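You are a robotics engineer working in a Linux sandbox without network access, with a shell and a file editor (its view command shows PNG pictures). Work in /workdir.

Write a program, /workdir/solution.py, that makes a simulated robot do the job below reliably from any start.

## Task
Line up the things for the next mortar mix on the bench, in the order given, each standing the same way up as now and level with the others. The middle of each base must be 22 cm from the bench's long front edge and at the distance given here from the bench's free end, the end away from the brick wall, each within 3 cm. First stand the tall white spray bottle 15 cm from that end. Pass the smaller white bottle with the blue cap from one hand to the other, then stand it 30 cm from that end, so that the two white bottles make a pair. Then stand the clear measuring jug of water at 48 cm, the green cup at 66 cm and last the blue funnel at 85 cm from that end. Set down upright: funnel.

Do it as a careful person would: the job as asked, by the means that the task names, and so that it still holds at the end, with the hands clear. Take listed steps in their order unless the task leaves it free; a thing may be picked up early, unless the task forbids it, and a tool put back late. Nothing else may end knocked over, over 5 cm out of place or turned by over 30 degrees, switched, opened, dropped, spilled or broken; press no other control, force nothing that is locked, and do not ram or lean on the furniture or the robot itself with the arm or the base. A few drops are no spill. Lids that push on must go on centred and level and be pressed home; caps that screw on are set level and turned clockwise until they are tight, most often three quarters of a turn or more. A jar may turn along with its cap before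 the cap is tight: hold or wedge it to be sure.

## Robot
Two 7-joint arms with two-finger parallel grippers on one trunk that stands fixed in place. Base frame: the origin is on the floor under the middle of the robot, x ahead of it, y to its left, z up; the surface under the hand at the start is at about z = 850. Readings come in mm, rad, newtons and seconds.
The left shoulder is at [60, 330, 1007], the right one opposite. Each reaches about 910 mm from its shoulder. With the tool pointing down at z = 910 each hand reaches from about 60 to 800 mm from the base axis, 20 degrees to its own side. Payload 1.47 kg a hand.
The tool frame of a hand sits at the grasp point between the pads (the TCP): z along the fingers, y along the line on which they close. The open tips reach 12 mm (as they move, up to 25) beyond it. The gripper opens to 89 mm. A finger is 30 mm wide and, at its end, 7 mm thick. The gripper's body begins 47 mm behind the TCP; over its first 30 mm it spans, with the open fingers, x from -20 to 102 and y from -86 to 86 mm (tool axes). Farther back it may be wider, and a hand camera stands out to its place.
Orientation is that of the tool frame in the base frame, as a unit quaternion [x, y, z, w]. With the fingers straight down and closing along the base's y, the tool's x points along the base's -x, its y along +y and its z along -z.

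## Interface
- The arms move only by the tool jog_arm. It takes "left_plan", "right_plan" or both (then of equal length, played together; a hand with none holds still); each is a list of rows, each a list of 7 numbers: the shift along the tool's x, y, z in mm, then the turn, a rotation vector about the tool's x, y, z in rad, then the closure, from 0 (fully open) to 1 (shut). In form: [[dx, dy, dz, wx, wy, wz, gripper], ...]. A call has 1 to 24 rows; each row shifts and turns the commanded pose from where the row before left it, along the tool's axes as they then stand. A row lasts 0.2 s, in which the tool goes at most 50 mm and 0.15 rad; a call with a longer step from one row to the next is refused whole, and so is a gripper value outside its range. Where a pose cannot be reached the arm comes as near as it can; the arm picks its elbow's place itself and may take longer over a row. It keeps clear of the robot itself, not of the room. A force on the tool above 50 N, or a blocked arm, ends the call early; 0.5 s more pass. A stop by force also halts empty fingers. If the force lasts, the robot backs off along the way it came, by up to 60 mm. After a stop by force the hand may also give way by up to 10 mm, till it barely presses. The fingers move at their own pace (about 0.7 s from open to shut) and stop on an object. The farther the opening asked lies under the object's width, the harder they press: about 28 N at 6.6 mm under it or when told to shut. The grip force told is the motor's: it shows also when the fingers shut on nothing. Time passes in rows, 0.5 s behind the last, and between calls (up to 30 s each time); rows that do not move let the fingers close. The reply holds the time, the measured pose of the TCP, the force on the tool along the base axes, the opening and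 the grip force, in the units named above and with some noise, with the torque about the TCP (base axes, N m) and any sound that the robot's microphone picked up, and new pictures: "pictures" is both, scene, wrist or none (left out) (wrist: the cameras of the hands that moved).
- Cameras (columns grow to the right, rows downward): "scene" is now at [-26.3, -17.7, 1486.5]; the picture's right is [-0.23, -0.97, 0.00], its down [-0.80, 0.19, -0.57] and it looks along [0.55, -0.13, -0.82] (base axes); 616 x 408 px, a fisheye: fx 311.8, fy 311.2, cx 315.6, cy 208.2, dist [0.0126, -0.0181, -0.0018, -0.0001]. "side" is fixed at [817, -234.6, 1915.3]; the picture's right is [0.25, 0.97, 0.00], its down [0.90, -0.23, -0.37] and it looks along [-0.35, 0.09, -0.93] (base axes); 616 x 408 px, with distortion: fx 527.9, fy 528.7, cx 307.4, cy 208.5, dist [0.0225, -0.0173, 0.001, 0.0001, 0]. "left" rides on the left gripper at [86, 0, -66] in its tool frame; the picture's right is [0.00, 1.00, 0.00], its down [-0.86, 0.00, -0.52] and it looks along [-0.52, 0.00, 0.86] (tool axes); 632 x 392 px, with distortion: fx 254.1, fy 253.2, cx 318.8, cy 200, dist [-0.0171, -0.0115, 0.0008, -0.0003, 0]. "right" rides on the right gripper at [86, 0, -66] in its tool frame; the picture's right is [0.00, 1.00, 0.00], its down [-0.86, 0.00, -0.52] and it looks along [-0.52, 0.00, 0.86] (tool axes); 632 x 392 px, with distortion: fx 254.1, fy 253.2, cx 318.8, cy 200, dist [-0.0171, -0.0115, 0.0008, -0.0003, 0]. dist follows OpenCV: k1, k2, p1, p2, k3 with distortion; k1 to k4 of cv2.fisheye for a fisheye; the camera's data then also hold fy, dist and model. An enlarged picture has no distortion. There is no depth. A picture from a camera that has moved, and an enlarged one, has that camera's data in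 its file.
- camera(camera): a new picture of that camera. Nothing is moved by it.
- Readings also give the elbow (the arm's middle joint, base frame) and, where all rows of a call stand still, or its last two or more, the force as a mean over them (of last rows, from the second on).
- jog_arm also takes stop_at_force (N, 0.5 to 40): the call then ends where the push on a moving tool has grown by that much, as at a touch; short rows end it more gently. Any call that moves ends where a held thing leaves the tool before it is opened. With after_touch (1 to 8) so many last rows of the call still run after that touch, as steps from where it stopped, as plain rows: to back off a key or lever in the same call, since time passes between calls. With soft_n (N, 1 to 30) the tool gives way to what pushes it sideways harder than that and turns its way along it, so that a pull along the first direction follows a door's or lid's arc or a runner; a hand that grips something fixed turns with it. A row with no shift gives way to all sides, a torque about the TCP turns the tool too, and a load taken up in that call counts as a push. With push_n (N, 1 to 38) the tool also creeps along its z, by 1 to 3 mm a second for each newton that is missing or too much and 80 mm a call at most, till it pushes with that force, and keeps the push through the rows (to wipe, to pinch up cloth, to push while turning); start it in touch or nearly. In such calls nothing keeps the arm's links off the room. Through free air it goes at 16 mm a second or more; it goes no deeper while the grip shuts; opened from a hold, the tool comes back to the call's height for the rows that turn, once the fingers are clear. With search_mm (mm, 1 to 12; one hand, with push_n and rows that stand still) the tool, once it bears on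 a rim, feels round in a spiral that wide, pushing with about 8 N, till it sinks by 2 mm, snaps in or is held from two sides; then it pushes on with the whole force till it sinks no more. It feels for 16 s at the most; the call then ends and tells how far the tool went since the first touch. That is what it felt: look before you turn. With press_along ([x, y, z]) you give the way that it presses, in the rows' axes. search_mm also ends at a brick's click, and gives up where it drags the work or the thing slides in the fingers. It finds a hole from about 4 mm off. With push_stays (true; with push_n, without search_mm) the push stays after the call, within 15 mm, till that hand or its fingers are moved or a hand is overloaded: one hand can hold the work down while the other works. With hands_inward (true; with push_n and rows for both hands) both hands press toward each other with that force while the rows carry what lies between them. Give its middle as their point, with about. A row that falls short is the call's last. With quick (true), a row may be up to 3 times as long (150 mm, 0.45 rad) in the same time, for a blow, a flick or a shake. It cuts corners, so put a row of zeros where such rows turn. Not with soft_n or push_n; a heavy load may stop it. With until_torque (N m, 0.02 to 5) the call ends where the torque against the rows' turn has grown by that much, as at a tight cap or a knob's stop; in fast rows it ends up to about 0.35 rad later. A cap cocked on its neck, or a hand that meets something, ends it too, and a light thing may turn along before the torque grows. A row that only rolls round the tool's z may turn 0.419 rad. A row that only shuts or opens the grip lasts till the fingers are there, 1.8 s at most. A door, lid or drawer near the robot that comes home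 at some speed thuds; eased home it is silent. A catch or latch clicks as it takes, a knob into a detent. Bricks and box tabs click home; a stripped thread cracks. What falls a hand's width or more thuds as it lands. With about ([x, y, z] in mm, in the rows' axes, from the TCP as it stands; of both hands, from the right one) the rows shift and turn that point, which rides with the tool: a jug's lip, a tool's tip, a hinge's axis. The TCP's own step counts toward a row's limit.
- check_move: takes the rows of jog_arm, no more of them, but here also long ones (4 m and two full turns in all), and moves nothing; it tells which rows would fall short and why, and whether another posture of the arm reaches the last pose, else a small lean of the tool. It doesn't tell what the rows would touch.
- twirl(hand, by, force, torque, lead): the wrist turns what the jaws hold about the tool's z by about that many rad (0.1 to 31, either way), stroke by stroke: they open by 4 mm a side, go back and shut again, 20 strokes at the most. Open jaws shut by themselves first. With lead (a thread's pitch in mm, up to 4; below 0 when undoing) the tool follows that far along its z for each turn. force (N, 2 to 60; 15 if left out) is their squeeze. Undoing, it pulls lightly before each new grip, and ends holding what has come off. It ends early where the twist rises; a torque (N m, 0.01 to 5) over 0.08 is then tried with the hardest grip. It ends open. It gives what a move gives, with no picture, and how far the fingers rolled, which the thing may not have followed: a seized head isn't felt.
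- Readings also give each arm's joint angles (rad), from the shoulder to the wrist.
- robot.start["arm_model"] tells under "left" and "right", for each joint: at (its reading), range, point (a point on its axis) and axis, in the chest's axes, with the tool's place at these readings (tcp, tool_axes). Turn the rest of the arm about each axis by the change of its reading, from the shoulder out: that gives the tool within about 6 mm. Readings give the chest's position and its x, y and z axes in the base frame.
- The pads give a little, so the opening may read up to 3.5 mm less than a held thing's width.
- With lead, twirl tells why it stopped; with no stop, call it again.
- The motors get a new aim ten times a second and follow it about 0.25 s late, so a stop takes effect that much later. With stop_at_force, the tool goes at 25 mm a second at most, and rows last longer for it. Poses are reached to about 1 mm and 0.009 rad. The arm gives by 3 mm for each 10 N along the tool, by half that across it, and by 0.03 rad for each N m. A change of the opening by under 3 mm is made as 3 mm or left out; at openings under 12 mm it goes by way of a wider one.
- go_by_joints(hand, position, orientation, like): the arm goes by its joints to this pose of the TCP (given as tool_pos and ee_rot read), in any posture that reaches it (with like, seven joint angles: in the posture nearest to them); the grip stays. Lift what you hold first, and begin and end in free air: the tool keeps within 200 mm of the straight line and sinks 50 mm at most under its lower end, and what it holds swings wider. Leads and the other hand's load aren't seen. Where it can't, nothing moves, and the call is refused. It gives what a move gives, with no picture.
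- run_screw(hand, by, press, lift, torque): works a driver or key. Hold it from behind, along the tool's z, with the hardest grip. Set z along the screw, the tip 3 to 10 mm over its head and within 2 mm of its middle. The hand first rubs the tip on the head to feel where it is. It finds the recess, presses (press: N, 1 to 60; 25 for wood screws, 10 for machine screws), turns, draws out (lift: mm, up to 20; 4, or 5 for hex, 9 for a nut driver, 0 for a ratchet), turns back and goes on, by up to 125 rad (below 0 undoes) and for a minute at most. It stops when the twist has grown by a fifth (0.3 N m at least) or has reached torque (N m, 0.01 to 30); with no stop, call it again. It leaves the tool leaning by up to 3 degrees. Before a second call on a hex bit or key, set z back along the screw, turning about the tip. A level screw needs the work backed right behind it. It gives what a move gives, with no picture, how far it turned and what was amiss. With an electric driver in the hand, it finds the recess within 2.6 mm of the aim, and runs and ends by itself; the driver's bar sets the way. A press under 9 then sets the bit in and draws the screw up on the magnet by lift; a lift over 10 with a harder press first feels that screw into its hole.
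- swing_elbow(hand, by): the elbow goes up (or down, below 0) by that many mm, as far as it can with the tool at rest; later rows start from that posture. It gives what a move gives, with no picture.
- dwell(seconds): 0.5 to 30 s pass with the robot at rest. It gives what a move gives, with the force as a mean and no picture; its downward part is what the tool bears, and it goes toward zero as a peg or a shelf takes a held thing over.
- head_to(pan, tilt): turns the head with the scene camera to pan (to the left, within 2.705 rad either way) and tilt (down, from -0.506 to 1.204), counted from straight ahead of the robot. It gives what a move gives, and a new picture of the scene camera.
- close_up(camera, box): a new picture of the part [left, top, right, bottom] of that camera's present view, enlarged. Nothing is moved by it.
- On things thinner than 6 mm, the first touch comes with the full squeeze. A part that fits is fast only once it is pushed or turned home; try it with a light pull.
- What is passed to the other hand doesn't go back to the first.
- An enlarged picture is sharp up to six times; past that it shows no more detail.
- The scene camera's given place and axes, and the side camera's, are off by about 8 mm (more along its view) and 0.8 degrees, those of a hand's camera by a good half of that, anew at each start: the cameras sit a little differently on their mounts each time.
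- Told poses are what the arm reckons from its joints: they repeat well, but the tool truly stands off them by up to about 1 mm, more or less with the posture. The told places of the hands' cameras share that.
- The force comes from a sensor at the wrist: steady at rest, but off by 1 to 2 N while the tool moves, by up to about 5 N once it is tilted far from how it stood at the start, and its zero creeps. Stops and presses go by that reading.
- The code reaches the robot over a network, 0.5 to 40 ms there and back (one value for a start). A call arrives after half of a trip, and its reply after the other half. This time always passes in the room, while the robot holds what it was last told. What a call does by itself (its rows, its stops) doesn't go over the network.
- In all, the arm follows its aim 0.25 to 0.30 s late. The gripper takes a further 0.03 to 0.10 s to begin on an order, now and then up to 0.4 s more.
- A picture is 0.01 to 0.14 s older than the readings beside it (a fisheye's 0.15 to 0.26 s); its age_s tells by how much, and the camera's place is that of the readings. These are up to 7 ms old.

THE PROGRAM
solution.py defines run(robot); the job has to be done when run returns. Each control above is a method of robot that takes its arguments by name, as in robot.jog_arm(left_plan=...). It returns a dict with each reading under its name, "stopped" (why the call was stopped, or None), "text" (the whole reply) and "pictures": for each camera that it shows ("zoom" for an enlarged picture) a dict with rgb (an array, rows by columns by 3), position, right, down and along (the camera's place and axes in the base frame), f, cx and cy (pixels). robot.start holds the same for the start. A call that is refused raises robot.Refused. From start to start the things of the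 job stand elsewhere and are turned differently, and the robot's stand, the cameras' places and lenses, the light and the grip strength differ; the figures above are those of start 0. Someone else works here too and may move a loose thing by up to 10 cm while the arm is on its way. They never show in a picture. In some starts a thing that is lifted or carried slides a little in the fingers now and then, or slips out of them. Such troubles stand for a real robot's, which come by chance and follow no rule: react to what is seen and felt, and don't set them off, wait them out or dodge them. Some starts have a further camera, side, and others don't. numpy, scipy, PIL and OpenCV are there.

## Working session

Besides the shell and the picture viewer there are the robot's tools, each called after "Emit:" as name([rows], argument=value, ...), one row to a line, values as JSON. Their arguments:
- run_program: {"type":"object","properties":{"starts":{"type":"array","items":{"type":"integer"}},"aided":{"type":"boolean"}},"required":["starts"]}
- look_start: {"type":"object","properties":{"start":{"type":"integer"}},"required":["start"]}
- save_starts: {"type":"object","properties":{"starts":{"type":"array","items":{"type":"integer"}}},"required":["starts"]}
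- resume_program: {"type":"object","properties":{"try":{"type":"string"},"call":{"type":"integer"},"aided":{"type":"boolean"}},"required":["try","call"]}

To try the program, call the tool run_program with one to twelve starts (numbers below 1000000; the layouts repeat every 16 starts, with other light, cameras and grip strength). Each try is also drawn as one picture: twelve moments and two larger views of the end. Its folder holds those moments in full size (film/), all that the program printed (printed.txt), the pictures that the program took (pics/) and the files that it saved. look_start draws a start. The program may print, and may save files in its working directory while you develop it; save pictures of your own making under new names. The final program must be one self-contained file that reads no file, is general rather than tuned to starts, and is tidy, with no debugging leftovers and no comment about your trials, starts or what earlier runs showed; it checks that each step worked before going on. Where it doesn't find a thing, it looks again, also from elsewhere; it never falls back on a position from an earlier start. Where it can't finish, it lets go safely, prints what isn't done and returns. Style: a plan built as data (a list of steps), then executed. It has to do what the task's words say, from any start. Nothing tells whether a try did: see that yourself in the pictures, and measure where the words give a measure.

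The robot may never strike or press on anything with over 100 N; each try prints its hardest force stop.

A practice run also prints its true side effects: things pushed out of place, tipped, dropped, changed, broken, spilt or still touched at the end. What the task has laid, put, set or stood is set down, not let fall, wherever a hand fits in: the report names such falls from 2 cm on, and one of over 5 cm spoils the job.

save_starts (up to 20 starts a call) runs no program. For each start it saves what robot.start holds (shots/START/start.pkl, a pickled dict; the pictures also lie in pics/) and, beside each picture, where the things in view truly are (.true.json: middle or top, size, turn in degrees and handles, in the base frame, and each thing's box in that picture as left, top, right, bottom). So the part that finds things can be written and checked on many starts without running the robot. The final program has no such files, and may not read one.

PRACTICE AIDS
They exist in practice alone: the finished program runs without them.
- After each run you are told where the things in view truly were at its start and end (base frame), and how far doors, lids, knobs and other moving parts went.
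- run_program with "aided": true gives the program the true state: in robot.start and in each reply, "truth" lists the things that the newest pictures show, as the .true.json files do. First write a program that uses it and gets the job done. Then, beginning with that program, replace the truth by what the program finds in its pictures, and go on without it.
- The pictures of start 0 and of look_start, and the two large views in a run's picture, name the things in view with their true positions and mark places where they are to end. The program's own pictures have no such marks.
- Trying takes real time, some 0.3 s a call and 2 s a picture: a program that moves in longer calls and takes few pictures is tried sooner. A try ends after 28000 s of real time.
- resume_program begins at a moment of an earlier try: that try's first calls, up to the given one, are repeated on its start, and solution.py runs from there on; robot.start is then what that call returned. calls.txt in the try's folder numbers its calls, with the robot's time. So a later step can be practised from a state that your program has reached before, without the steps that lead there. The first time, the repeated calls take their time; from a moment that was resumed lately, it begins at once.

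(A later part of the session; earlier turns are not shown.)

```bash
cd /workdir && cat src/10_head.py src/20_shapes.py src/30_arms.py
```

```text
"""Line up the things for a mortar mix along the bench.

The cameras are first corrected by one another, the bench's edges are found, and each thing is
located by matching its outline.  The steps of PLAN are then worked through in order: a thing is
looked at again before it is gripped, carried low round the others with its hold checked on the
way, set down by touch and measured where it stands.  A step that does not hold is done again.

Units are mm, N and rad unless a name says otherwise; places are in the robot's base frame.
"""
import itertools
from collections import Counter
from contextlib import suppress
from dataclasses import dataclass, field

import cv2
import numpy as np
from scipy import ndimage, optimize, sparse
from scipy.sparse.csgraph import dijkstra
from scipy.spatial.transform import Rotation


# ---------------------------------------------------------------- the job

@dataclass(frozen=True)
class Step:
    action: str          # "stand", or "pass" (from one hand to the other, then stand)
    thing: str
    from_end: float      # middle of the base, from the bench's free end


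PLAN = [
    Step("stand", "spray bottle", 150),
    Step("pass", "small bottle", 300),
    Step("stand", "jug", 480),
    Step("stand", "cup", 660),
    Step("stand", "funnel", 850),
]
FROM_FRONT = 220         # middle of every base, from the bench's front edge
BENCH_Z = 850.0
UP = np.array([0.0, 0.0, 1.0])


class Trouble(Exception):
    """A move or a look did not work out; the step can be tried again."""


# ---------------------------------------------------------------- poses

def unit(v):
    return v / np.linalg.norm(v, axis=-1, keepdims=True)


def turn(vector):
    return Rotation.from_rotvec(vector).as_matrix()


def flat(angle):
    return np.stack([np.cos(angle), np.sin(angle), np.zeros_like(angle, float)], axis=-1)


def wrap(angle, middle=0.0):
    return (angle - middle + np.pi) % (2 * np.pi) - np.pi + middle


@dataclass(frozen=True)
class Pose:
    p: np.ndarray
    R: np.ndarray = field(default_factory=lambda: np.eye(3))

    def __matmul__(self, other):
        return Pose(self.p + self.R @ other.p, self.R @ other.R)

    def inverse(self):
        return Pose(-self.R.T @ self.p, self.R.T)

    def place(self, points):
        return np.asarray(points) @ self.R.T + self.p

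    def shifted(self, by):
        return Pose(self.p + by, self.R)

    def backed(self, distance):
        return self.shifted(-distance * self.R[:, 2])

    def at_height(self, z):
        return Pose(np.array([*self.p[:2], z]), self.R)

    @property
    def yaw(self):
        return np.arctan2(self.R[1, 0], self.R[0, 0])


DOWN = np.diag([1.0, -1.0, -1.0])


def pointing(azimuth, lean=0.0):
    """Tool down with its camera toward azimuth; a lean above 0 swings the fingertips that way."""
    return turn(azimuth * UP) @ DOWN @ turn([0, lean, 0])


def swing_and_twist(R):
    """Split a tool orientation into its lean from straight down and its camera's azimuth."""
    axis = np.cross(-UP, R[:, 2])
    size = np.linalg.norm(axis)
    swing = axis * np.arctan2(size, -R[2, 2]) / size if size > 1e-9 else np.zeros(3)
    x = turn(-swing) @ R[:, 0]
    return swing, np.arctan2(x[1], x[0])


# ---------------------------------------------------------------- the things and how to hold them
# A solid is an array of rows (x, y, z, radius, half height, rounding): upright cylinders grown by
# a ball.  A thing's own frame has its origin in the middle of its base.

def posts(*rows):
    """Solid from rows (x, bottom, top, radius) that stand along the thing's own x axis."""
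    return np.array([[x, 0, (z0 + z1) / 2, r, (z1 - z0) / 2, 0] for x, z0, z1, r in rows], float)


def balls(rows):
    return np.array([[x, y, z, 0, 0, r] for x, y, z, r in rows], float)


NOTHING = np.zeros((0, 6))


def as_balls(solid):
    return balls((x, y, z + dz, r + s) for x, y, z, r, h, s in solid
                 for dz in np.linspace(-1, 1, 1 + int(h // 10)) * max(h - r / 2, 0))


def placed(solid, pose):
    """The solid at a pose; only one made of balls may be tilted."""
    return np.column_stack([pose.place(solid[:, :3]), solid[:, 3:]])


def gaps(a, b, shifts=np.zeros((1, 3))):
    """Least distance between solids a and b for each shift of a."""
    least = np.full(len(shifts), np.inf)
    for x, y, z, r, h, s in b:
        d = a[None, :, :3] + shifts[:, None] - (x, y, z)
        across = np.hypot(d[..., 0], d[..., 1]) - a[:, 3] - r
        up = np.abs(d[..., 2]) - a[:, 4] - h
        gap = np.hypot(np.maximum(across, 0), np.maximum(up, 0)) + np.minimum(np.maximum(across, up), 0)
        least = np.minimum(least, (gap - a[:, 5]).min(axis=1) - s)
    return least


def finger_solid(opening):
    tip = 25 - 13 * (opening / 89) ** 2
    return balls((x, side * (opening / 2 + out), z, r) for side in (-1, 1)
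                 for x, out, z, r in [(-9, 4, tip - 6, 6), (9, 4, tip - 6, 6), (-8, 6, tip - 20, 8),
                                      (8, 6, tip - 20, 8), (0, 12, tip - 40, 15), (0, 18, tip - 58, 16)])


def palm_solid(opening):
    knuckle = opening / 2 + 22
    return balls([(0, y, -67, 20) for y in (-knuckle, -knuckle / 2, 0, knuckle / 2, knuckle)]
                 + [(0, y, -92, 22) for y in (-knuckle + 6, knuckle - 6)]
                 + [(0, y, -105, 34) for y in (-22, 22)]
                 + [(0, 0, -140, 45), (0, 0, -190, 50), (0, 0, -245, 62)]
                 + [(82, y, -67, 20) for y in (-8, 8)] + [(50, 0, -95, 18)])


def hand_solid(opening):
    return np.vstack([finger_solid(opening), palm_solid(opening)])


@dataclass(frozen=True)
class Grip:
    tool: Pose           # in the thing's frame
    opening: float       # of the fingers on the way in and out
    width: float         # of what they close on
    cost: float = 0.0


def top_grips(height, width, opening, azimuths, leans):
    return [Grip(Pose(height * UP, pointing(np.radians(a), np.radians(lean))), opening, width,
                 abs(lean) * (0.04 if lean > 0 else 0.06))
            for a in azimuths for lean in leans]


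def rim_grips(height, radius, slope, width, azimuths, leans):
    """One finger inside and one outside, both flat against the sloping wall."""
    grips = []
    for a, side, lean in itertools.product(np.radians(azimuths), (-1, 1), leans):
        R = turn(slope * flat(a + np.pi / 2)) @ pointing(a + side * np.pi / 2, np.radians(lean))
        grips.append(Grip(Pose(radius * flat(a) + height * UP, R), 44, width + 0.06 * lean, 0.04 * lean))
    return grips


def side_grips(height, width, back, azimuths, leans):
    """Round the body, with the hand's camera underneath."""
    return [Grip(Pose(height * UP + back * flat(np.radians(a)), pointing(np.radians(a), -np.radians(lean))),
                 89, width) for a in azimuths for lean in leans]


ALL_ROUND = range(0, 360, 15)


@dataclass(frozen=True)
class Kind:
    height: float
    weight: float
    solid: np.ndarray
    grips: list
    tip: float = 0.0     # away from the hand while it is set down, so that a thin flat base lands on its edge


KINDS = {
    "spray bottle": Kind(
        270, 8.0, posts((0, 0, 115, 31), (-25, 0, 115, 29), (25, 0, 115, 29), (0, 115, 150, 44), (0, 150, 225, 24),
                        (-42, 188, 270, 15), (-20, 225, 270, 16), (0, 225, 270, 16), (26, 212, 265, 16)),
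        top_grips(258, 24, 70, (0, 180), (0, 15, -15, 30, 42))),
    "small bottle": Kind(
        168, 3.0, posts((0, 0, 118, 36), (0, 118, 135, 31), (0, 135, 168, 20)),
        top_grips(163, 37, 75, ALL_ROUND, (0, 20))),
    "jug": Kind(
        145, 4.6, posts((0, 0, 70, 55), (0, 70, 145, 60), (-58, 120, 145, 15), (72, 122, 140, 12), (92, 28, 138, 11)),
        rim_grips(123, 56.5, 0.06, 5, [s * a for s in (-1, 1) for a in (45, 60, 75, 90, 105, 120, 135)],
                  (0, 15, 30, 42))),
    "cup": Kind(
        85, 0.9, posts((0, 0, 40, 46), (0, 40, 85, 52)),
        rim_grips(66, 47.5, 0.134, 4.5, ALL_ROUND, (0, 20)), tip=0.07),
    "funnel": Kind(
        125, 0.5, posts((0, 0, 20, 58), (0, 20, 45, 46), (0, 45, 70, 27), (0, 70, 125, 8), (66, 0, 6, 13)),
        top_grips(102, 18, 60, ALL_ROUND, (0, 20))),
}
BODY_GRIPS = side_grips(92, 70, 4, ALL_ROUND, (55,))


# ---------------------------------------------------------------- the arms

SIDE = {"left": 1, "right": -1}
OTHER = {"left": "right", "right": "left"}
FULL_OPENING = 89.0
WRIST = 247.0            # behind the grasp point
MOST_ROWS = 24
SHOULDER = {hand: np.array([60.0, 330.0 * side, 1007.0]) for hand, side in SIDE.items()}
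REST = {hand: Pose(np.array([330.0, 420.0 * side, 1230.0]), pointing(-side * 1.5, 0.4)) for hand, side in SIDE.items()}
REST_POSTURE = [-0.2, -0.4, -0.3, 1.7, 0.3, 2.0, -1.9]      # elbow up, no joint near its limit


def roll_middle(hand):
    """The camera azimuth at which the wrist is in the middle of its roll."""
    return -SIDE[hand] * 0.7


def strain(hand, pose):
    """Rough cost of a tool pose for an arm; infinite where it is surely out of reach."""
    to_wrist = pose.backed(WRIST).p - SHOULDER[hand]
    along = to_wrist @ pose.R[:, 2]
    stretch = np.hypot(along, np.linalg.norm(to_wrist - along * pose.R[:, 2]) - 76)
    lean = np.linalg.norm(pose.R[:2, 2])
    roll = abs(wrap(swing_and_twist(pose.R)[1] - roll_middle(hand))) * (1 if lean < 0.75 else 0.5)
    if not 120 < stretch < 645 or roll > 2.9:
        return np.inf
    crooked = lean - pose.R[:, 2] @ unit((pose.p - SHOULDER[hand]) * (1, 1, 0))
    return (max(stretch - 590, 0) * 0.04 + max(260 - stretch, 0) * 0.03 + max(roll - 1.6, 0) ** 2 + 0.1 * roll
            + 8 * crooked ** 2)


def sweep(hand, poses, shift, angle):
    """Poses along a path, at most shift and angle apart; the wrist rolls the way it has room."""
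    path = []
    for a, b in itertools.pairwise(poses):
        (swing_a, twist_a), (swing_b, twist_b) = swing_and_twist(a.R), swing_and_twist(b.R)
        twist = wrap(twist_b, roll_middle(hand)) - wrap(twist_a, roll_middle(hand))
        if abs(wrap(twist)) < 0.3:
            twist = wrap(twist)
        count = int(max(np.linalg.norm(b.p - a.p) / shift,
                        (abs(twist) + np.linalg.norm(swing_b - swing_a)) / angle)) + 1
        path += [Pose(a.p + t * (b.p - a.p), turn(swing_a + t * (swing_b - swing_a)) @ pointing(twist_a + t * twist))
                 for t in np.arange(1, count + 1) / count]
    return path


class Arms:
    """The robot's moves and readings."""

    def __init__(self, robot):
        self.robot = robot
        self.now = robot.start
        self.closure = {hand: 0.0 for hand in SIDE}

    def call(self, control, **arguments):
        try:
            reply = getattr(self.robot, control)(**arguments)
        except self.robot.Refused as refusal:
            raise Trouble(f"{control} was refused: {refusal}") from None
        if "left_tool_pos" in reply:
            self.now = reply
        return reply

    def pose(self, hand):
        return Pose(np.array(self.now[hand + "_tool_pos"], float),
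                    Rotation.from_quat(self.now[hand + "_ee_rot"]).as_matrix())

    def opening(self, hand):
        return self.now[hand + "_finger_gap"]

    def is_empty(self, hand):
        """Whether fingers that were told to shut have met nothing."""
        return self.opening(hand) < 1.5

    def load(self, hand):
        """The downward force on the tool."""
        return -self.now[hand + "_wrist_force"][2]

    def solid(self, hand):
        """The hand and its arm as they stand."""
        joints = [self.pose(hand).backed(WRIST).p, np.array(self.now[hand + "_elbow"]), SHOULDER[hand]]
        links = balls((*point, 55) for a, b in itertools.pairwise(joints) for point in np.linspace(a, b, 7))
        return np.vstack([placed(hand_solid(self.opening(hand)), self.pose(hand)), links])

    def rows(self, hand, poses):
        steps = [a.inverse() @ b for a, b in itertools.pairwise(poses)]
        return [[*map(float, step.p), *map(float, Rotation.from_matrix(step.R).as_rotvec()), self.closure[hand]]
                for step in steps]

    def can_follow(self, *legs):
        """Whether the legs, each a hand and its poses, are in reach one after the other."""
        paths = {hand: [self.pose(hand)] for hand, _ in legs}
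        for mover, poses in legs:
            leg = sweep(mover, [paths[mover][-1], *poses], 5000, 1.2)
            for hand, path in paths.items():
                path += leg if hand == mover else [path[-1]] * len(leg)
        kept = np.unique(np.linspace(0, len(path) - 1, MOST_ROWS + 1).round().astype(int))
        plans = {hand + "_plan": self.rows(hand, [path[i] for i in kept]) for hand, path in paths.items()}
        try:
            return "fall short" not in self.call("check_move", **plans)["text"]
        except Trouble:
            return False

    def move(self, hand, poses, speed=200, **guard):
        """Follow the poses; returns why the move was stopped, or None."""
        path = sweep(hand, [self.pose(hand), *poses], speed * 0.2, 0.14)
        for first in range(0, len(path), MOST_ROWS):
            rows = self.rows(hand, [self.pose(hand), *path[first:first + MOST_ROWS]])
            stopped = self.call("jog_arm", **{hand + "_plan": rows}, **guard)["stopped"]
            if stopped:
                return stopped
        return None

    def go(self, hand, poses, speed=200, **guard):
        """Follow the poses to their end, or raise Trouble."""
        stopped = self.move(hand, poses, speed, **guard)
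        short = np.linalg.norm(self.pose(hand).p - poses[-1].p)
        if stopped or short > 8:
            raise Trouble(f"the {hand} hand stopped {short:.0f} mm short ({stopped})")

    def withdraw(self, hand, distance):
        """Draw a hand back along its fingers or, where the arm cannot do that, straight up."""
        tool = self.pose(hand)
        back = tool.backed(distance)
        self.move(hand, [back if self.can_follow((hand, [back])) else tool.shifted(1.3 * distance * UP)], 120)

    def is_twisted(self, hand):
        return np.abs(np.subtract(self.now[hand + "_joint angles"], REST_POSTURE)).max() > 0.9

    def untwist(self, hand):
        """Rise above all things, then go by the joints to the resting place and posture."""
        self.move(hand, [self.pose(hand).at_height(max(self.pose(hand).p[2], REST[hand].p[2]))])
        self.call("go_by_joints", hand=hand, position=REST[hand].p.tolist(), like=REST_POSTURE,
                  orientation=Rotation.from_matrix(REST[hand].R).as_quat().tolist())

    def fingers(self, hand, opening, steps=1):
        rows = [[0.0] * 6 + [float(1 - width / FULL_OPENING)]
                for width in np.linspace(min(self.opening(hand), FULL_OPENING), opening, steps + 1)[1:]]
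        self.closure[hand] = rows[-1][-1]
        self.call("jog_arm", **{hand + "_plan": rows})

    def open(self, hand, opening, pace=FULL_OPENING):
        """Set the fingers' opening, by pace at a time, and make sure of it."""
        for _ in range(3):
            missing = abs(self.opening(hand) - opening)
            if missing < 4 and self.closure[hand] == 1 - opening / FULL_OPENING:
                return
            self.fingers(hand, opening, int(missing / pace) + 1)
        raise Trouble(f"the {hand} hand's fingers do not open")
```

```bash
cd /workdir && cat src/60_job.py
```

```text
# ---------------------------------------------------------------- doing the job

CLOSE_ENOUGH = 10        # between a base's middle and its goal
TRIES = 10               # for each step
RELEASE_PACE = 5         # of the fingers' opening, so that a leaning thing rights itself gently
STRETCH = 3              # rows of a carry between two checks of the hold
TOUR_SHIFTS = [(0, 0, 0), (50, -90, 0), (10, 110, 20), (70, 30, -20)]    # ahead, outward, up


class Job:
    def __init__(self, robot):
        self.arms = Arms(robot)
        self.eyes = Eyes(self.arms)
        self.hold = None
        self.held_at = None      # the opening and the load that belong to the hold
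        self.taker = {}          # things that have been passed on, and the hand they went to
        self.aimed = []          # the hand and tool pose of this try's latest grip
        self.failed = []         # those of the grips that led to trouble

    # ---- what is where

    def goal(self, step):
        return self.eyes.bench.point(FROM_FRONT, step.from_end)

    def is_done(self, step):
        return (step.thing not in self.eyes.lost and (step.action != "pass" or step.thing in self.taker)
                and np.linalg.norm(self.eyes.poses[step.thing].p - self.goal(step)) < CLOSE_ENOUGH)

    def things(self, *ignored):
        return np.vstack([NOTHING] + [placed(KINDS[name].solid, pose) for name, pose in self.eyes.poses.items()
                                      if name not in ignored])

    def obstacles(self, *ignored):
        return np.vstack([self.things(*ignored), back_of_bench(self.eyes.bench) if self.eyes.bench else NOTHING])

    def room_at(self, name, spot):
        """Between a thing, stood at the spot, and the others."""
        pose = Pose(spot, self.eyes.poses[name].R).at_height(BENCH_Z)
        return gaps(placed(KINDS[name].solid, pose), self.things(name))[0]

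    def tour(self, shift):
        """Views from above the bench with both hands, and from the head."""
        views = []
        for hand, side in SIDE.items():
            self.park(OTHER[hand])
            for lookout in LOOKOUTS[hand]:
                with suppress(Trouble):
                    self.travel(hand, lookout.shifted(np.multiply(shift, (1, side, 1))))
                    views.append(self.eyes.view(hand))
        return views + [self.eyes.close_up(point, 300) for point in OVERVIEW]

    def take_stock(self):
        """Make sure of the bench and of all things' places, from other lookouts where need be."""
        eyes, earlier = self.eyes, []
        if not eyes.lost:
            eyes.look_round()
        for shift in TOUR_SHIFTS:
            if not eyes.lost:
                return
            views = self.tour(shift)
            if not eyes.bench:
                earlier += views
                eyes.learn_bench(earlier)
            if eyes.bench:
                eyes.find_lost(views)
        if eyes.lost:
            raise Trouble("cannot find " + (", ".join(sorted(eyes.lost)) + " standing" if eyes.bench else "the bench"))

    # ---- empty hands

    def travel(self, hand, goal):
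        arms = self.arms
        obstacles = np.vstack([self.obstacles(), arms.solid(OTHER[hand])])
        for route in itertools.islice(free_air_routes(hand, arms.pose(hand), goal, arms.opening(hand), obstacles), 24):
            if arms.can_follow((hand, route)):
                return arms.go(hand, route)
        raise Trouble(f"the {hand} hand has no free way")

    def park(self, hand):
        if np.linalg.norm(self.arms.pose(hand).p - REST[hand].p) > 20:
            try:
                self.travel(hand, REST[hand])
            except Trouble:
                self.arms.untwist(hand)
        if self.arms.is_twisted(hand):
            self.arms.untwist(hand)

    # ---- taking hold and letting go

    def effort(self, hand, grip, thing_pose, obstacles):
        """Cost of coming in to a grip and out again; infinite where that cannot be done."""
        tool = thing_pose @ grip.tool
        cost = max(strain(hand, tool), strain(hand, tool.backed(HOVER)))
        if np.isinf(cost):
            return cost
        return (cost + crowding(way_in_gap(tool, grip.opening, obstacles))
                + 6 * sum(likeness(tool, earlier) for tried, earlier in self.failed if tried == hand))

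    def take(self, hold):
        """Bring the open hand to a thing, looking on the way, and close it."""
        arms, eyes, hand, name = self.arms, self.eyes, hold.hand, hold.name
        before = eyes.poses[name]
        self.aimed = [(hand, hold.tool(before))]
        arms.open(hand, hold.grip.opening)
        self.travel(hand, hold.tool(before).backed(HOVER))
        if eyes.look(hand, name, must_show=not self.hold) > 12 or abs(wrap(eyes.poses[name].yaw - before.yaw)) > 0.3:
            raise Trouble(f"the {name} is not where it was")
        tool = hold.tool(eyes.poses[name])
        try:
            arms.go(hand, [tool.backed(HOVER)], 100)
            arms.go(hand, [tool], 60, stop_at_force=6)
            if eyes.look(hand, name, must_show=False) > 9:
                raise Trouble(f"the {name} is not between the fingers")
            self.check_hold()
            empty_load = arms.load(hand)
            arms.fingers(hand, 0)
            if abs(arms.opening(hand) - hold.grip.width) > 4 or arms.is_empty(hand):
                raise Trouble(f"the {hand} hand has no proper hold of the {name}")
        except Trouble:
            self.let_go(hold)
            raise
        self.hold, self.held_at = hold, (arms.opening(hand), empty_load + KINDS[name].weight)

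    def is_secure(self):
        """Whether the fingers stand as they did and bear the thing's weight."""
        hand, weight, (opening, load) = self.hold.hand, KINDS[self.hold.name].weight, self.held_at
        return abs(self.arms.opening(hand) - opening) < 2 and self.arms.load(hand) > load - max(weight / 2, 2)

    def check_hold(self):
        if self.hold and not self.is_secure():
            raise Trouble(f"the {self.hold.name} slipped in the {self.hold.hand} hand")

    def pick_up(self, hold, height):
        self.take(hold)
        self.arms.go(hold.hand, [self.arms.pose(hold.hand).shifted(height * UP)], 50)

    def held_pose(self):
        """Where the held thing is, by the hand's own place."""
        pose = self.arms.pose(self.hold.hand) @ self.hold.grip.tool.inverse()
        return Pose(pose.p, turn(pose.yaw * UP))

    def let_go(self, hold):
        self.arms.open(hold.hand, hold.grip.opening, RELEASE_PACE)
        self.arms.withdraw(hold.hand, HOVER)

    def set_down(self):
        """Lower the held thing until the bench bears it, let go, and see where it stands."""
        arms, hold, pose = self.arms, self.hold, self.held_pose()
        self.hold, self.eyes.poses[hold.name] = None, pose.at_height(BENCH_Z)
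        if not arms.is_empty(hold.hand):
            tip = turn(KINDS[hold.name].tip * np.cross(UP, unit(pose.p - arms.pose(hold.hand).p)))
            arms.move(hold.hand, [hold.tool(Pose(pose.p, tip @ pose.R).at_height(BENCH_Z - 5))], 10, stop_at_force=3)
        self.let_go(hold)
        self.eyes.look(hold.hand, hold.name)

    # ---- carrying

    def carry_route(self, target):
        """Tool poses that take the held thing to above the target, as low as there is room."""
        hold, bench = self.hold, self.eyes.bench
        tool, pose = self.arms.pose(hold.hand), self.held_pose()
        thing = placed(KINDS[hold.name].solid, pose)
        solid = np.vstack([placed(hand_solid(hold.grip.width), tool), thing])
        depth = bench.from_front(pose.p)
        deepest = CLEAR_STRIP - (bench.from_front(thing[:, :3]) + thing[:, 3]).max() + depth

        def over_bench(shifts):
            inward, along = depth + shifts @ bench.inward, shifts @ bench.along
            coming_out = (inward < depth + 15) & (np.abs(along) < 25)
            return ((inward > min(40, depth - 12)) & (bench.from_end(pose.p) + along > 40)
                    & ((inward < max(deepest, FROM_FRONT + 15)) | coming_out))

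        shift = (target - pose.p) * (1, 1, 0)
        for rise in (0, 15, 70, 130, 170):
            shifts, room = level_route(solid + (0, 0, rise, 0, 0, 0), shift, self.things(hold.name), over_bench)
            route = [tool.shifted(step + rise * UP) for step in [np.zeros(3), *shifts]] + [tool.shifted(shift)]
            if room >= 7 and self.arms.can_follow((hold.hand, route)):
                return sweep(hold.hand, [tool, *route], 20, 1)[1:]
        raise Trouble(f"there is no free way for the {hold.name}")

    def carry(self, target):
        """Take the held thing to above the target; a slipping hold ends the move where there is room to set down."""
        hand, name = self.hold.hand, self.hold.name
        self.eyes.look_round(name)
        path = self.carry_route(target)
        for first in range(0, len(path), STRETCH):
            if self.arms.is_empty(hand) or self.room_at(name, self.held_pose().p) > 0:
                self.check_hold()
            self.arms.go(hand, path[first:first + STRETCH], 110)

    def carry_legs(self, hold, target, height):
        """The tool poses that a hand must reach to pick a thing up and set it down at the target."""
        pose, lift = self.eyes.poses[hold.name], height * UP
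        start, end = hold.tool(pose), hold.tool(Pose(target, pose.R))
        return [start.backed(HOVER), start, start.shifted(lift), end.shifted(lift), end, end.backed(HOVER)]

    def choose_hold(self, name, target):
        """The easiest hold in which one hand can take a thing to the target, or None."""
        pose, obstacles = self.eyes.poses[name], self.obstacles(name)
        nearer_first = sorted(SIDE, key=lambda hand: -SIDE[hand] * (pose.p + target)[1])
        hands = [self.taker[name]] if name in self.taker else nearer_first
        costs = [(3 * rank + grip.cost + sum(self.effort(hand, grip, at, obstacles)
                                             for at in (pose, Pose(target, pose.R))), Hold(hand, name, grip))
                 for rank, hand in enumerate(hands) for grip in KINDS[name].grips]
        for hold in cheapest(costs)[:25]:
            self.park(OTHER[hold.hand])
            if self.arms.can_follow((hold.hand, self.carry_legs(hold, target, CARRY_HEIGHT))):
                return hold
        return None

    def move_thing(self, name, targets):
        """Take a thing to the first of the targets that a hand can bring it to."""
        for target in targets:
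            hold = self.choose_hold(name, target)
            if hold:
                self.pick_up(hold, CARRY_HEIGHT)
                self.carry(target)
                return self.set_down()
        raise Trouble(f"no hand can move the {name}")

    def spare_spots(self, name, near):
        """Free spots in front of the row, nearest first."""
        spots = self.eyes.bench.point(*np.mgrid[70:100:20, 80:1200:40].reshape(2, -1))
        spots = [spot for spot in spots if self.room_at(name, spot) > 40]
        return sorted(spots, key=lambda spot: np.linalg.norm(spot - near))

    def clear_goal(self, step):
        """Move aside whatever has come to stand where a thing is to go; returns whether anything was moved."""
        poses = self.eyes.poses
        wanted = placed(KINDS[step.thing].solid, Pose(self.goal(step), poses[step.thing].R))
        for name in poses:
            if name != step.thing and gaps(wanted, placed(KINDS[name].solid, poses[name]))[0] < 8:
                self.move_thing(name, self.spare_spots(name, poses[name].p)[:6])
                return True
        return False

    # ---- passing from hand to hand

    def meetings(self, name, giver, target):
        """Ways to pass a thing, easiest first: the giver's hold, where the hands meet, and the taker's holds."""
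        pose, obstacles, taker = self.eyes.poses[name], self.obstacles(name), OTHER[giver]

        def efforts(hand, grips, at):
            return np.array([self.effort(hand, grip, at, obstacles) for grip in grips])

        firsts = KINDS[name].grips
        fixed = (np.array([[2 * first.cost + crowding(way_in_gap(second.tool, second.opening,
                                                                 placed(hand_solid(first.opening), first.tool)))
                            for second in BODY_GRIPS] for first in firsts])
                 + efforts(giver, firsts, pose)[:, None] + efforts(taker, BODY_GRIPS, Pose(target, pose.R)))
        comes_from = unit(np.array([pose.R @ grip.tool.backed(WRIST).p * (1, 1, 0) for grip in BODY_GRIPS]))
        ways = []
        for spot in self.eyes.bench.point(*np.mgrid[70:250:40, 300:950:50].reshape(2, -1)):
            if self.room_at(name, spot) > 25:
                at = Pose(spot + PASS_HEIGHT * UP, pose.R)
                apart = np.arccos(comes_from @ unit((SHOULDER[giver] - spot) * (1, 1, 0)))
                total = (fixed + efforts(giver, firsts, at)[:, None] + efforts(taker, BODY_GRIPS, at)
                         + 6 * np.maximum(1.2 - apart, 0) + np.linalg.norm(spot - target) / 400)
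                best = total.min(axis=1).argmin()
                seconds = cheapest((cost, Hold(taker, name, grip)) for cost, grip in zip(total[best], BODY_GRIPS))
                ways.append((total[best].min(), (Hold(giver, name, firsts[best]), spot, seconds[:4])))
        return cheapest(ways)

    def taking_legs(self, hold, pose, target):
        """The taker comes in, the giver leaves, and the taker sets the thing down at the target."""
        start, end = hold.tool(pose), hold.tool(Pose(target, pose.R))
        return [(hold.hand, [start.backed(HOVER), start]), (OTHER[hold.hand], [REST[OTHER[hold.hand]]]),
                (hold.hand, [end.shifted(PASS_HEIGHT * UP), end, end.backed(HOVER)])]

    def choose_meeting(self, name, target):
        pose = self.eyes.poses[name]
        for giver in sorted(SIDE, key=lambda hand: SIDE[hand] * target[1]):
            self.park(OTHER[giver])
            for first, spot, seconds in self.meetings(name, giver, target)[:20]:
                bringing = giver, self.carry_legs(first, spot, PASS_HEIGHT)[:4]
                if self.arms.can_follow(bringing):
                    at = Pose(spot + PASS_HEIGHT * UP, pose.R)
                    for second in seconds:
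                        if self.arms.can_follow(bringing, *self.taking_legs(second, at, target)):
                            return first, spot, second
        raise Trouble(f"the hands cannot meet with the {name}")

    def hand_over(self, second):
        """The giver opens only once the taker has a proper hold."""
        first, name = self.hold, second.name
        self.check_hold()
        self.eyes.poses[name] = self.held_pose()
        self.take(second)
        self.let_go(first)
        self.taker[name], self.held_at = second.hand, (self.held_at[0], self.arms.load(second.hand))
        self.park(first.hand)

    # ---- the steps

    def stand(self, step):
        """Take a thing to its goal or, where no one hold reaches that, to a spare spot on the way."""
        start, goal = self.eyes.poses[step.thing].p, self.goal(step)
        self.move_thing(step.thing, [goal, *self.spare_spots(step.thing, (start + goal) / 2)[:4]])

    def pass_and_stand(self, step):
        first, spot, second = self.choose_meeting(step.thing, self.goal(step))
        self.pick_up(first, PASS_HEIGHT)
        self.carry(spot)
        self.hand_over(second)
        self.carry(self.goal(step))
        self.set_down()

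    def attempt(self, step):
        self.aimed = []
        try:
            if self.clear_goal(step):
                return
            if step.action == "pass" and step.thing not in self.taker:
                self.pass_and_stand(step)
            else:
                self.stand(step)
        except Trouble as trouble:
            print(f"{step.thing}: {trouble}")
            self.recover()

    def recover(self):
        """Put down what is held; unless it merely slipped, the next try starts afresh and by another grip."""
        slipped = self.hold and not self.is_secure()
        if self.hold:
            with suppress(Trouble):
                self.arms.call("dwell", seconds=0.5)
                self.set_down()
        if not slipped:
            self.failed += self.aimed
            self.clear_hands()

    def carry_out(self, plan):
        """Work on the first step that does not hold, until all hold with the hands out of the way."""
        self.eyes.turn_head()
        for hand in SIDE:
            self.arms.untwist(hand)
        tries = Counter()
        while True:
            if not self.eyes.lost and all(map(self.is_done, plan)):
                self.clear_hands()
            self.take_stock()
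            step = next((step for step in plan if not self.is_done(step)), None)
            if step is None or tries[step] == TRIES:
                return
            tries[step] += 1
            self.attempt(step)

    def clear_hands(self):
        for hand in SIDE:
            with suppress(Trouble):
                self.park(hand)


def run(robot):
    job = Job(robot)
    try:
        job.carry_out(PLAN)
    except Trouble as trouble:
        print(f"Giving up: {trouble}")
    job.clear_hands()
    for step in PLAN:
        print(f"{'Done' if job.is_done(step) else 'NOT DONE'}: {step.action} the {step.thing}")
```

```bash
cd /workdir && cat src/44_eyes.py src/50_routes.py
```

```text
# ---------------------------------------------------------------- keeping track of the things

HEAD = {"pan": -0.12, "tilt": 0.85}
OVERVIEW = [np.array([560.0, y, 920.0]) for y in (250, -100, -450)]
LOOKOUTS = {hand: [Pose(np.array([390.0, 260.0 * side, 1230.0]), pointing(np.pi)),
                   Pose(np.array([520.0, 190.0 * side, 1200.0]), pointing(-side * 0.2, 0.4)),
                   REST[hand]] for hand, side in SIDE.items()}
SURE, LIKELY, POSSIBLE = 0.55, 0.42, 0.3     # fits of an outline


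class Eyes:
    """What the cameras tell of the bench and of where the things stand."""

    def __init__(self, arms):
        self.arms = arms
        self.mounts = {camera: np.zeros(6) for camera in CAMERAS}
        self.whites = {camera: np.ones(3, np.float32) for camera in CAMERAS}
        self.scene = None
        self.bench = None
        self.poses = {}
        self.lost = set(KINDS)
        self.by_head = {}        # where the head, which is less exact than the hands, last saw each thing

    def corrected(self, view):
        view.remount(self.mounts[view.camera])
        view.white = self.whites[view.camera]
        return view

    def view(self, camera, box=None):
        if box:
            picture = self.arms.call("close_up", camera=camera, box=box)["pictures"]["zoom"]
        else:
            picture = self.arms.call("camera", camera=camera)["pictures"][camera]
        return self.corrected(View(camera, picture, np.vstack([self.arms.solid(hand) for hand in SIDE])))

    def turn_head(self):
        self.scene = View("scene", self.arms.call("head_to", **HEAD)["pictures"]["scene"], NOTHING)

    def close_up(self, point, radius):
        """The head's enlarged view of what lies round a point."""
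        half = radius * self.scene.focal[0] / np.linalg.norm(point - self.scene.pose.p)
        middle = np.clip(self.scene.project(point), half, self.scene.size - half)
        return self.view("scene", [int(edge) for edge in (*(middle - half), *(middle + half))])

    def learn_bench(self, views):
        """Correct the cameras by one another and find the bench's edges; neither is kept unless it is clear."""
        if {view.camera for view in views} != set(CAMERAS):
            return
        colours = {camera: bench_colour([view for view in views if view.camera == camera]) for camera in CAMERAS}
        mounts, agreeing = calibrate(views, colours)
        bench, clearness = find_bench(views, colours)
        if agreeing > 500 and clearness > 0.18:
            self.bench, self.mounts = bench, dict(zip(CAMERAS, mounts))
            self.whites = {camera: np.float32(colour / colour[1] / BENCH_TINT) for camera, colour in colours.items()}
            for view in views:
                self.corrected(view)

    def blockers(self, name):
        """The other things, as far as they hide what is behind them."""
        return np.vstack([NOTHING] + [as_balls(placed(KINDS[other].solid, pose)) for other, pose in self.poses.items()
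                                      if other != name and PARTS[other][0].cue != "glass"])

    def find_lost(self, views):
        """Search the whole bench for the things whose place is not known."""
        spots = self.bench.point(*np.mgrid[50:550:100, 50:1300:100].reshape(2, -1))
        for name in sorted(self.lost, key=lambda name: -KINDS[name].height):
            sighting = search(views, name, spots, self.blockers(name))
            if sighting.fit > LIKELY:
                self.poses[name] = sighting.pose
                self.lost.remove(name)

    def follow(self, name, view):
        """The best sighting of a thing round its last place; in doubt the head takes a closer look."""
        last, blockers = self.poses[name], self.blockers(name)

        def near(views):
            stayed = best_nearby(views, PARTS[name], last, 4, 1, blockers)
            shifted = refine(views, name, last, blockers)
            return shifted if shifted.fit > stayed.fit + 0.02 else stayed

        sighting = near([view])
        if sighting.fit < SURE:
            views = [self.close_up(last.p + KINDS[name].height / 2 * UP, 230)] + [view] * (view.camera != "scene")
            sighting = near(views)
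            if sighting.fit < SURE:
                spots = [last.p + (x, y, 0) for x in (-90, 0, 90) for y in (-90, 0, 90)]
                moved = search(views, name, spots, blockers)
                if moved.fit > max(sighting.fit + 0.08, LIKELY):
                    sighting = moved
        return sighting

    def look(self, hand, name, must_show=True):
        """Find a thing exactly with a hand's camera; returns how far it is from where it was thought to be."""
        sighting, last = self.follow(name, self.view(hand)), self.poses[name]
        if sighting.fit > POSSIBLE:
            self.poses[name] = sighting.pose
        elif must_show:
            self.lost.add(name)
            raise Trouble(f"the {name} is not to be seen")
        return np.linalg.norm(self.poses[name].p - last.p)

    def look_round(self, *ignored):
        """See with the head whether the things still stand where they stood."""
        view = self.view("scene")
        for name in [name for name in self.poses if name not in self.lost and name not in ignored]:
            if match([view], PARTS[name], self.poses[name], np.zeros((1, 3)), 2, self.blockers(name))[1][0] < 0.5:
                continue
            sighting = self.follow(name, view)
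            if sighting.fit > POSSIBLE:
                place, earlier = sighting.pose.p, self.by_head.get(name, 0)
                if np.linalg.norm(place - self.poses[name].p) > 14 and np.linalg.norm(place - earlier) > 8:
                    self.poses[name] = sighting.pose
                self.by_head[name] = place
            elif sighting.seen > 0.65:
                self.lost.add(name)

# ---------------------------------------------------------------- planning

CARRY_HEIGHT = 30
PASS_HEIGHT = 40
HOVER = 70               # of the tool behind its grip, on the way in and out
CLEAR_STRIP = 300        # of the bench along its front edge; bricks and machines stand behind it


@dataclass(frozen=True)
class Hold:
    hand: str
    name: str
    grip: Grip

    def tool(self, thing_pose):
        return thing_pose @ self.grip.tool


def cheapest(priced):
    """The items of (cost, item) pairs that can be had at all, cheapest first."""
    return [item for cost, item in sorted(priced, key=lambda pair: pair[0]) if np.isfinite(cost)]


def back_of_bench(bench):
    """Where a hand must keep out: low over the bricks behind the clear strip, high over the machines at the back."""
    return np.array([[*bench.point(CLEAR_STRIP + depth, from_end)[:2], BENCH_Z, radius, height, 0]
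                     for depth, radius, height in ((55, 50, 65), (160, 70, 65), (360, 80, 350))
                     for from_end in range(0, 1400, 70)])


def floor_gap(solid):
    return (solid[:, 2] - solid[:, 4] - solid[:, 5]).min() - BENCH_Z


def way_in_gap(tool, opening, obstacles):
    """Least room round the hand while it comes in along its fingers."""
    shifts = -np.linspace(0, HOVER, 5)[:, None] * tool.R[:, 2]
    return gaps(placed(hand_solid(opening), tool), obstacles, shifts).min()


def crowding(gap):
    return np.inf if gap < 4 else max(40 - gap, 0) ** 2 * 0.004


def likeness(a, b):
    """1 for equal poses, falling to 0 as they differ."""
    return np.exp(-(np.linalg.norm(a.p - b.p) / 80) ** 2 - (np.linalg.norm(a.R - b.R) / 0.7) ** 2)


def detours(hand, start, goal):
    """Ways from one pose to another, straight or over the top, shortest first."""
    ways = [[goal], [start.at_height(max(1200, start.p[2])), REST[hand], goal.at_height(max(1200, goal.p[2])), goal]]
    for z in np.arange(min(start.p[2], goal.p[2]) + 40, 1290, 40):
        rise, fall = start.at_height(max(z, start.p[2])), goal.at_height(max(z, goal.p[2]))
        ways += [[rise, fall, goal], [rise, goal], [fall, goal]]
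        for lead, x in itertools.product((rise, start), (350, 450)):
            via = Pose(np.array([x, (start.p[1] + goal.p[1]) / 2, z]), goal.R)
            ways += [[lead, via, fall, goal], [lead, via, goal]]
    ways = [way for way in ways if all(pose is start or strain(hand, pose) < np.inf for pose in way[:-1])]
    return sorted(ways, key=lambda way: sum(np.linalg.norm(b.p - a.p) for a, b in itertools.pairwise([start, *way])))


def free_air_routes(hand, start, goal, opening, obstacles):
    """Routes for an empty hand that keep clear of the obstacles, roomiest first."""
    solid = hand_solid(opening)

    def room(poses, wanted=lambda pose: 0):
        swept = np.vstack([placed(solid, pose) + (0, 0, 0, 0, 0, wanted(pose)) for pose in poses])
        return min(gaps(swept, obstacles)[0], floor_gap(swept))

    def gates(end):
        """Free poses at an end or straight out from it, each with the room that there is round it."""
        poses = [end, end.backed(80), end.shifted(80 * UP), end.backed(150)]
        return [(pose, room([pose])) for pose in poses
                if room([pose]) > 3 and room(sweep(hand, [end, pose], 20, 1)) > min(room([end]) - 2, 15)]

    if room([goal]) < 0:
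        return
    for margin, *ends in itertools.product((35, 15), gates(start), gates(goal)):
        def wanted(pose):
            return min(margin, *(gap - 2 + 0.15 * np.linalg.norm(pose.p - gate.p) for gate, gap in ends))

        (out, _), (into, _) = ends
        clear = (way for way in detours(hand, out, into) if room(sweep(hand, [out, *way], 25, 0.2), wanted) > 0)
        for way in itertools.islice(clear, 3):
            yield [out] * (out is not start) + way + [goal] * (into is not goal)


def level_route(solid, shift, obstacles, allowed):
    """Level shifts that take a solid round the obstacles to the given shift, and the least room on the way.

    A tight start is not held against a route that leads straight out of it.
    """
    cell = 10.0
    low, high = np.minimum(shift[:2], 0) - 260, np.maximum(shift[:2], 0) + 260
    xs, ys = (np.arange(np.floor(a / cell), np.ceil(b / cell) + 1) * cell for a, b in zip(low, high))
    spots = np.stack([*np.meshgrid(xs, ys, indexing="ij"), np.zeros((len(xs), len(ys)))], axis=-1).reshape(-1, 3)
    room = np.where(allowed(spots), gaps(solid, obstacles, spots), -1.0)
    toll = 1 + np.clip(40 - room, 0, 40) ** 2 / 60 + 400 * (room < 6)
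    index = np.arange(len(spots)).reshape(len(xs), len(ys))
    first, second = [], []
    for i, j in [(0, 1), (1, 0), (1, 1), (1, -1), (1, 2), (2, 1), (1, -2), (2, -1)]:
        part = index[:len(xs) - i, max(-j, 0):len(ys) - max(j, 0)].ravel()
        first.append(part)
        second.append(part + i * len(ys) + j)
    first, second = np.concatenate(first), np.concatenate(second)
    length = np.linalg.norm(spots[first] - spots[second], axis=1) * (toll[first] + toll[second])
    source, node = (int(np.linalg.norm(spots[:, :2] - end, axis=1).argmin()) for end in ((0, 0), shift[:2]))
    graph = sparse.csr_matrix((length, (first, second)), shape=(len(spots),) * 2)
    before = dijkstra(graph, directed=False, indices=source, return_predecessors=True)[1]
    nodes = [node]
    while nodes[-1] != source:
        nodes.append(before[nodes[-1]])
    line = np.float32(spots[nodes[::-1], :2])
    corners = cv2.approxPolyDP(line[:, None], 4.0, False)[1:-1, 0]
    leeway = np.maximum(10 - np.linalg.norm(spots[nodes], axis=1) / 2, 0)
    return [np.array([*c, 0.0]) for c in corners] + [shift], (room[nodes] + leeway).min()
```

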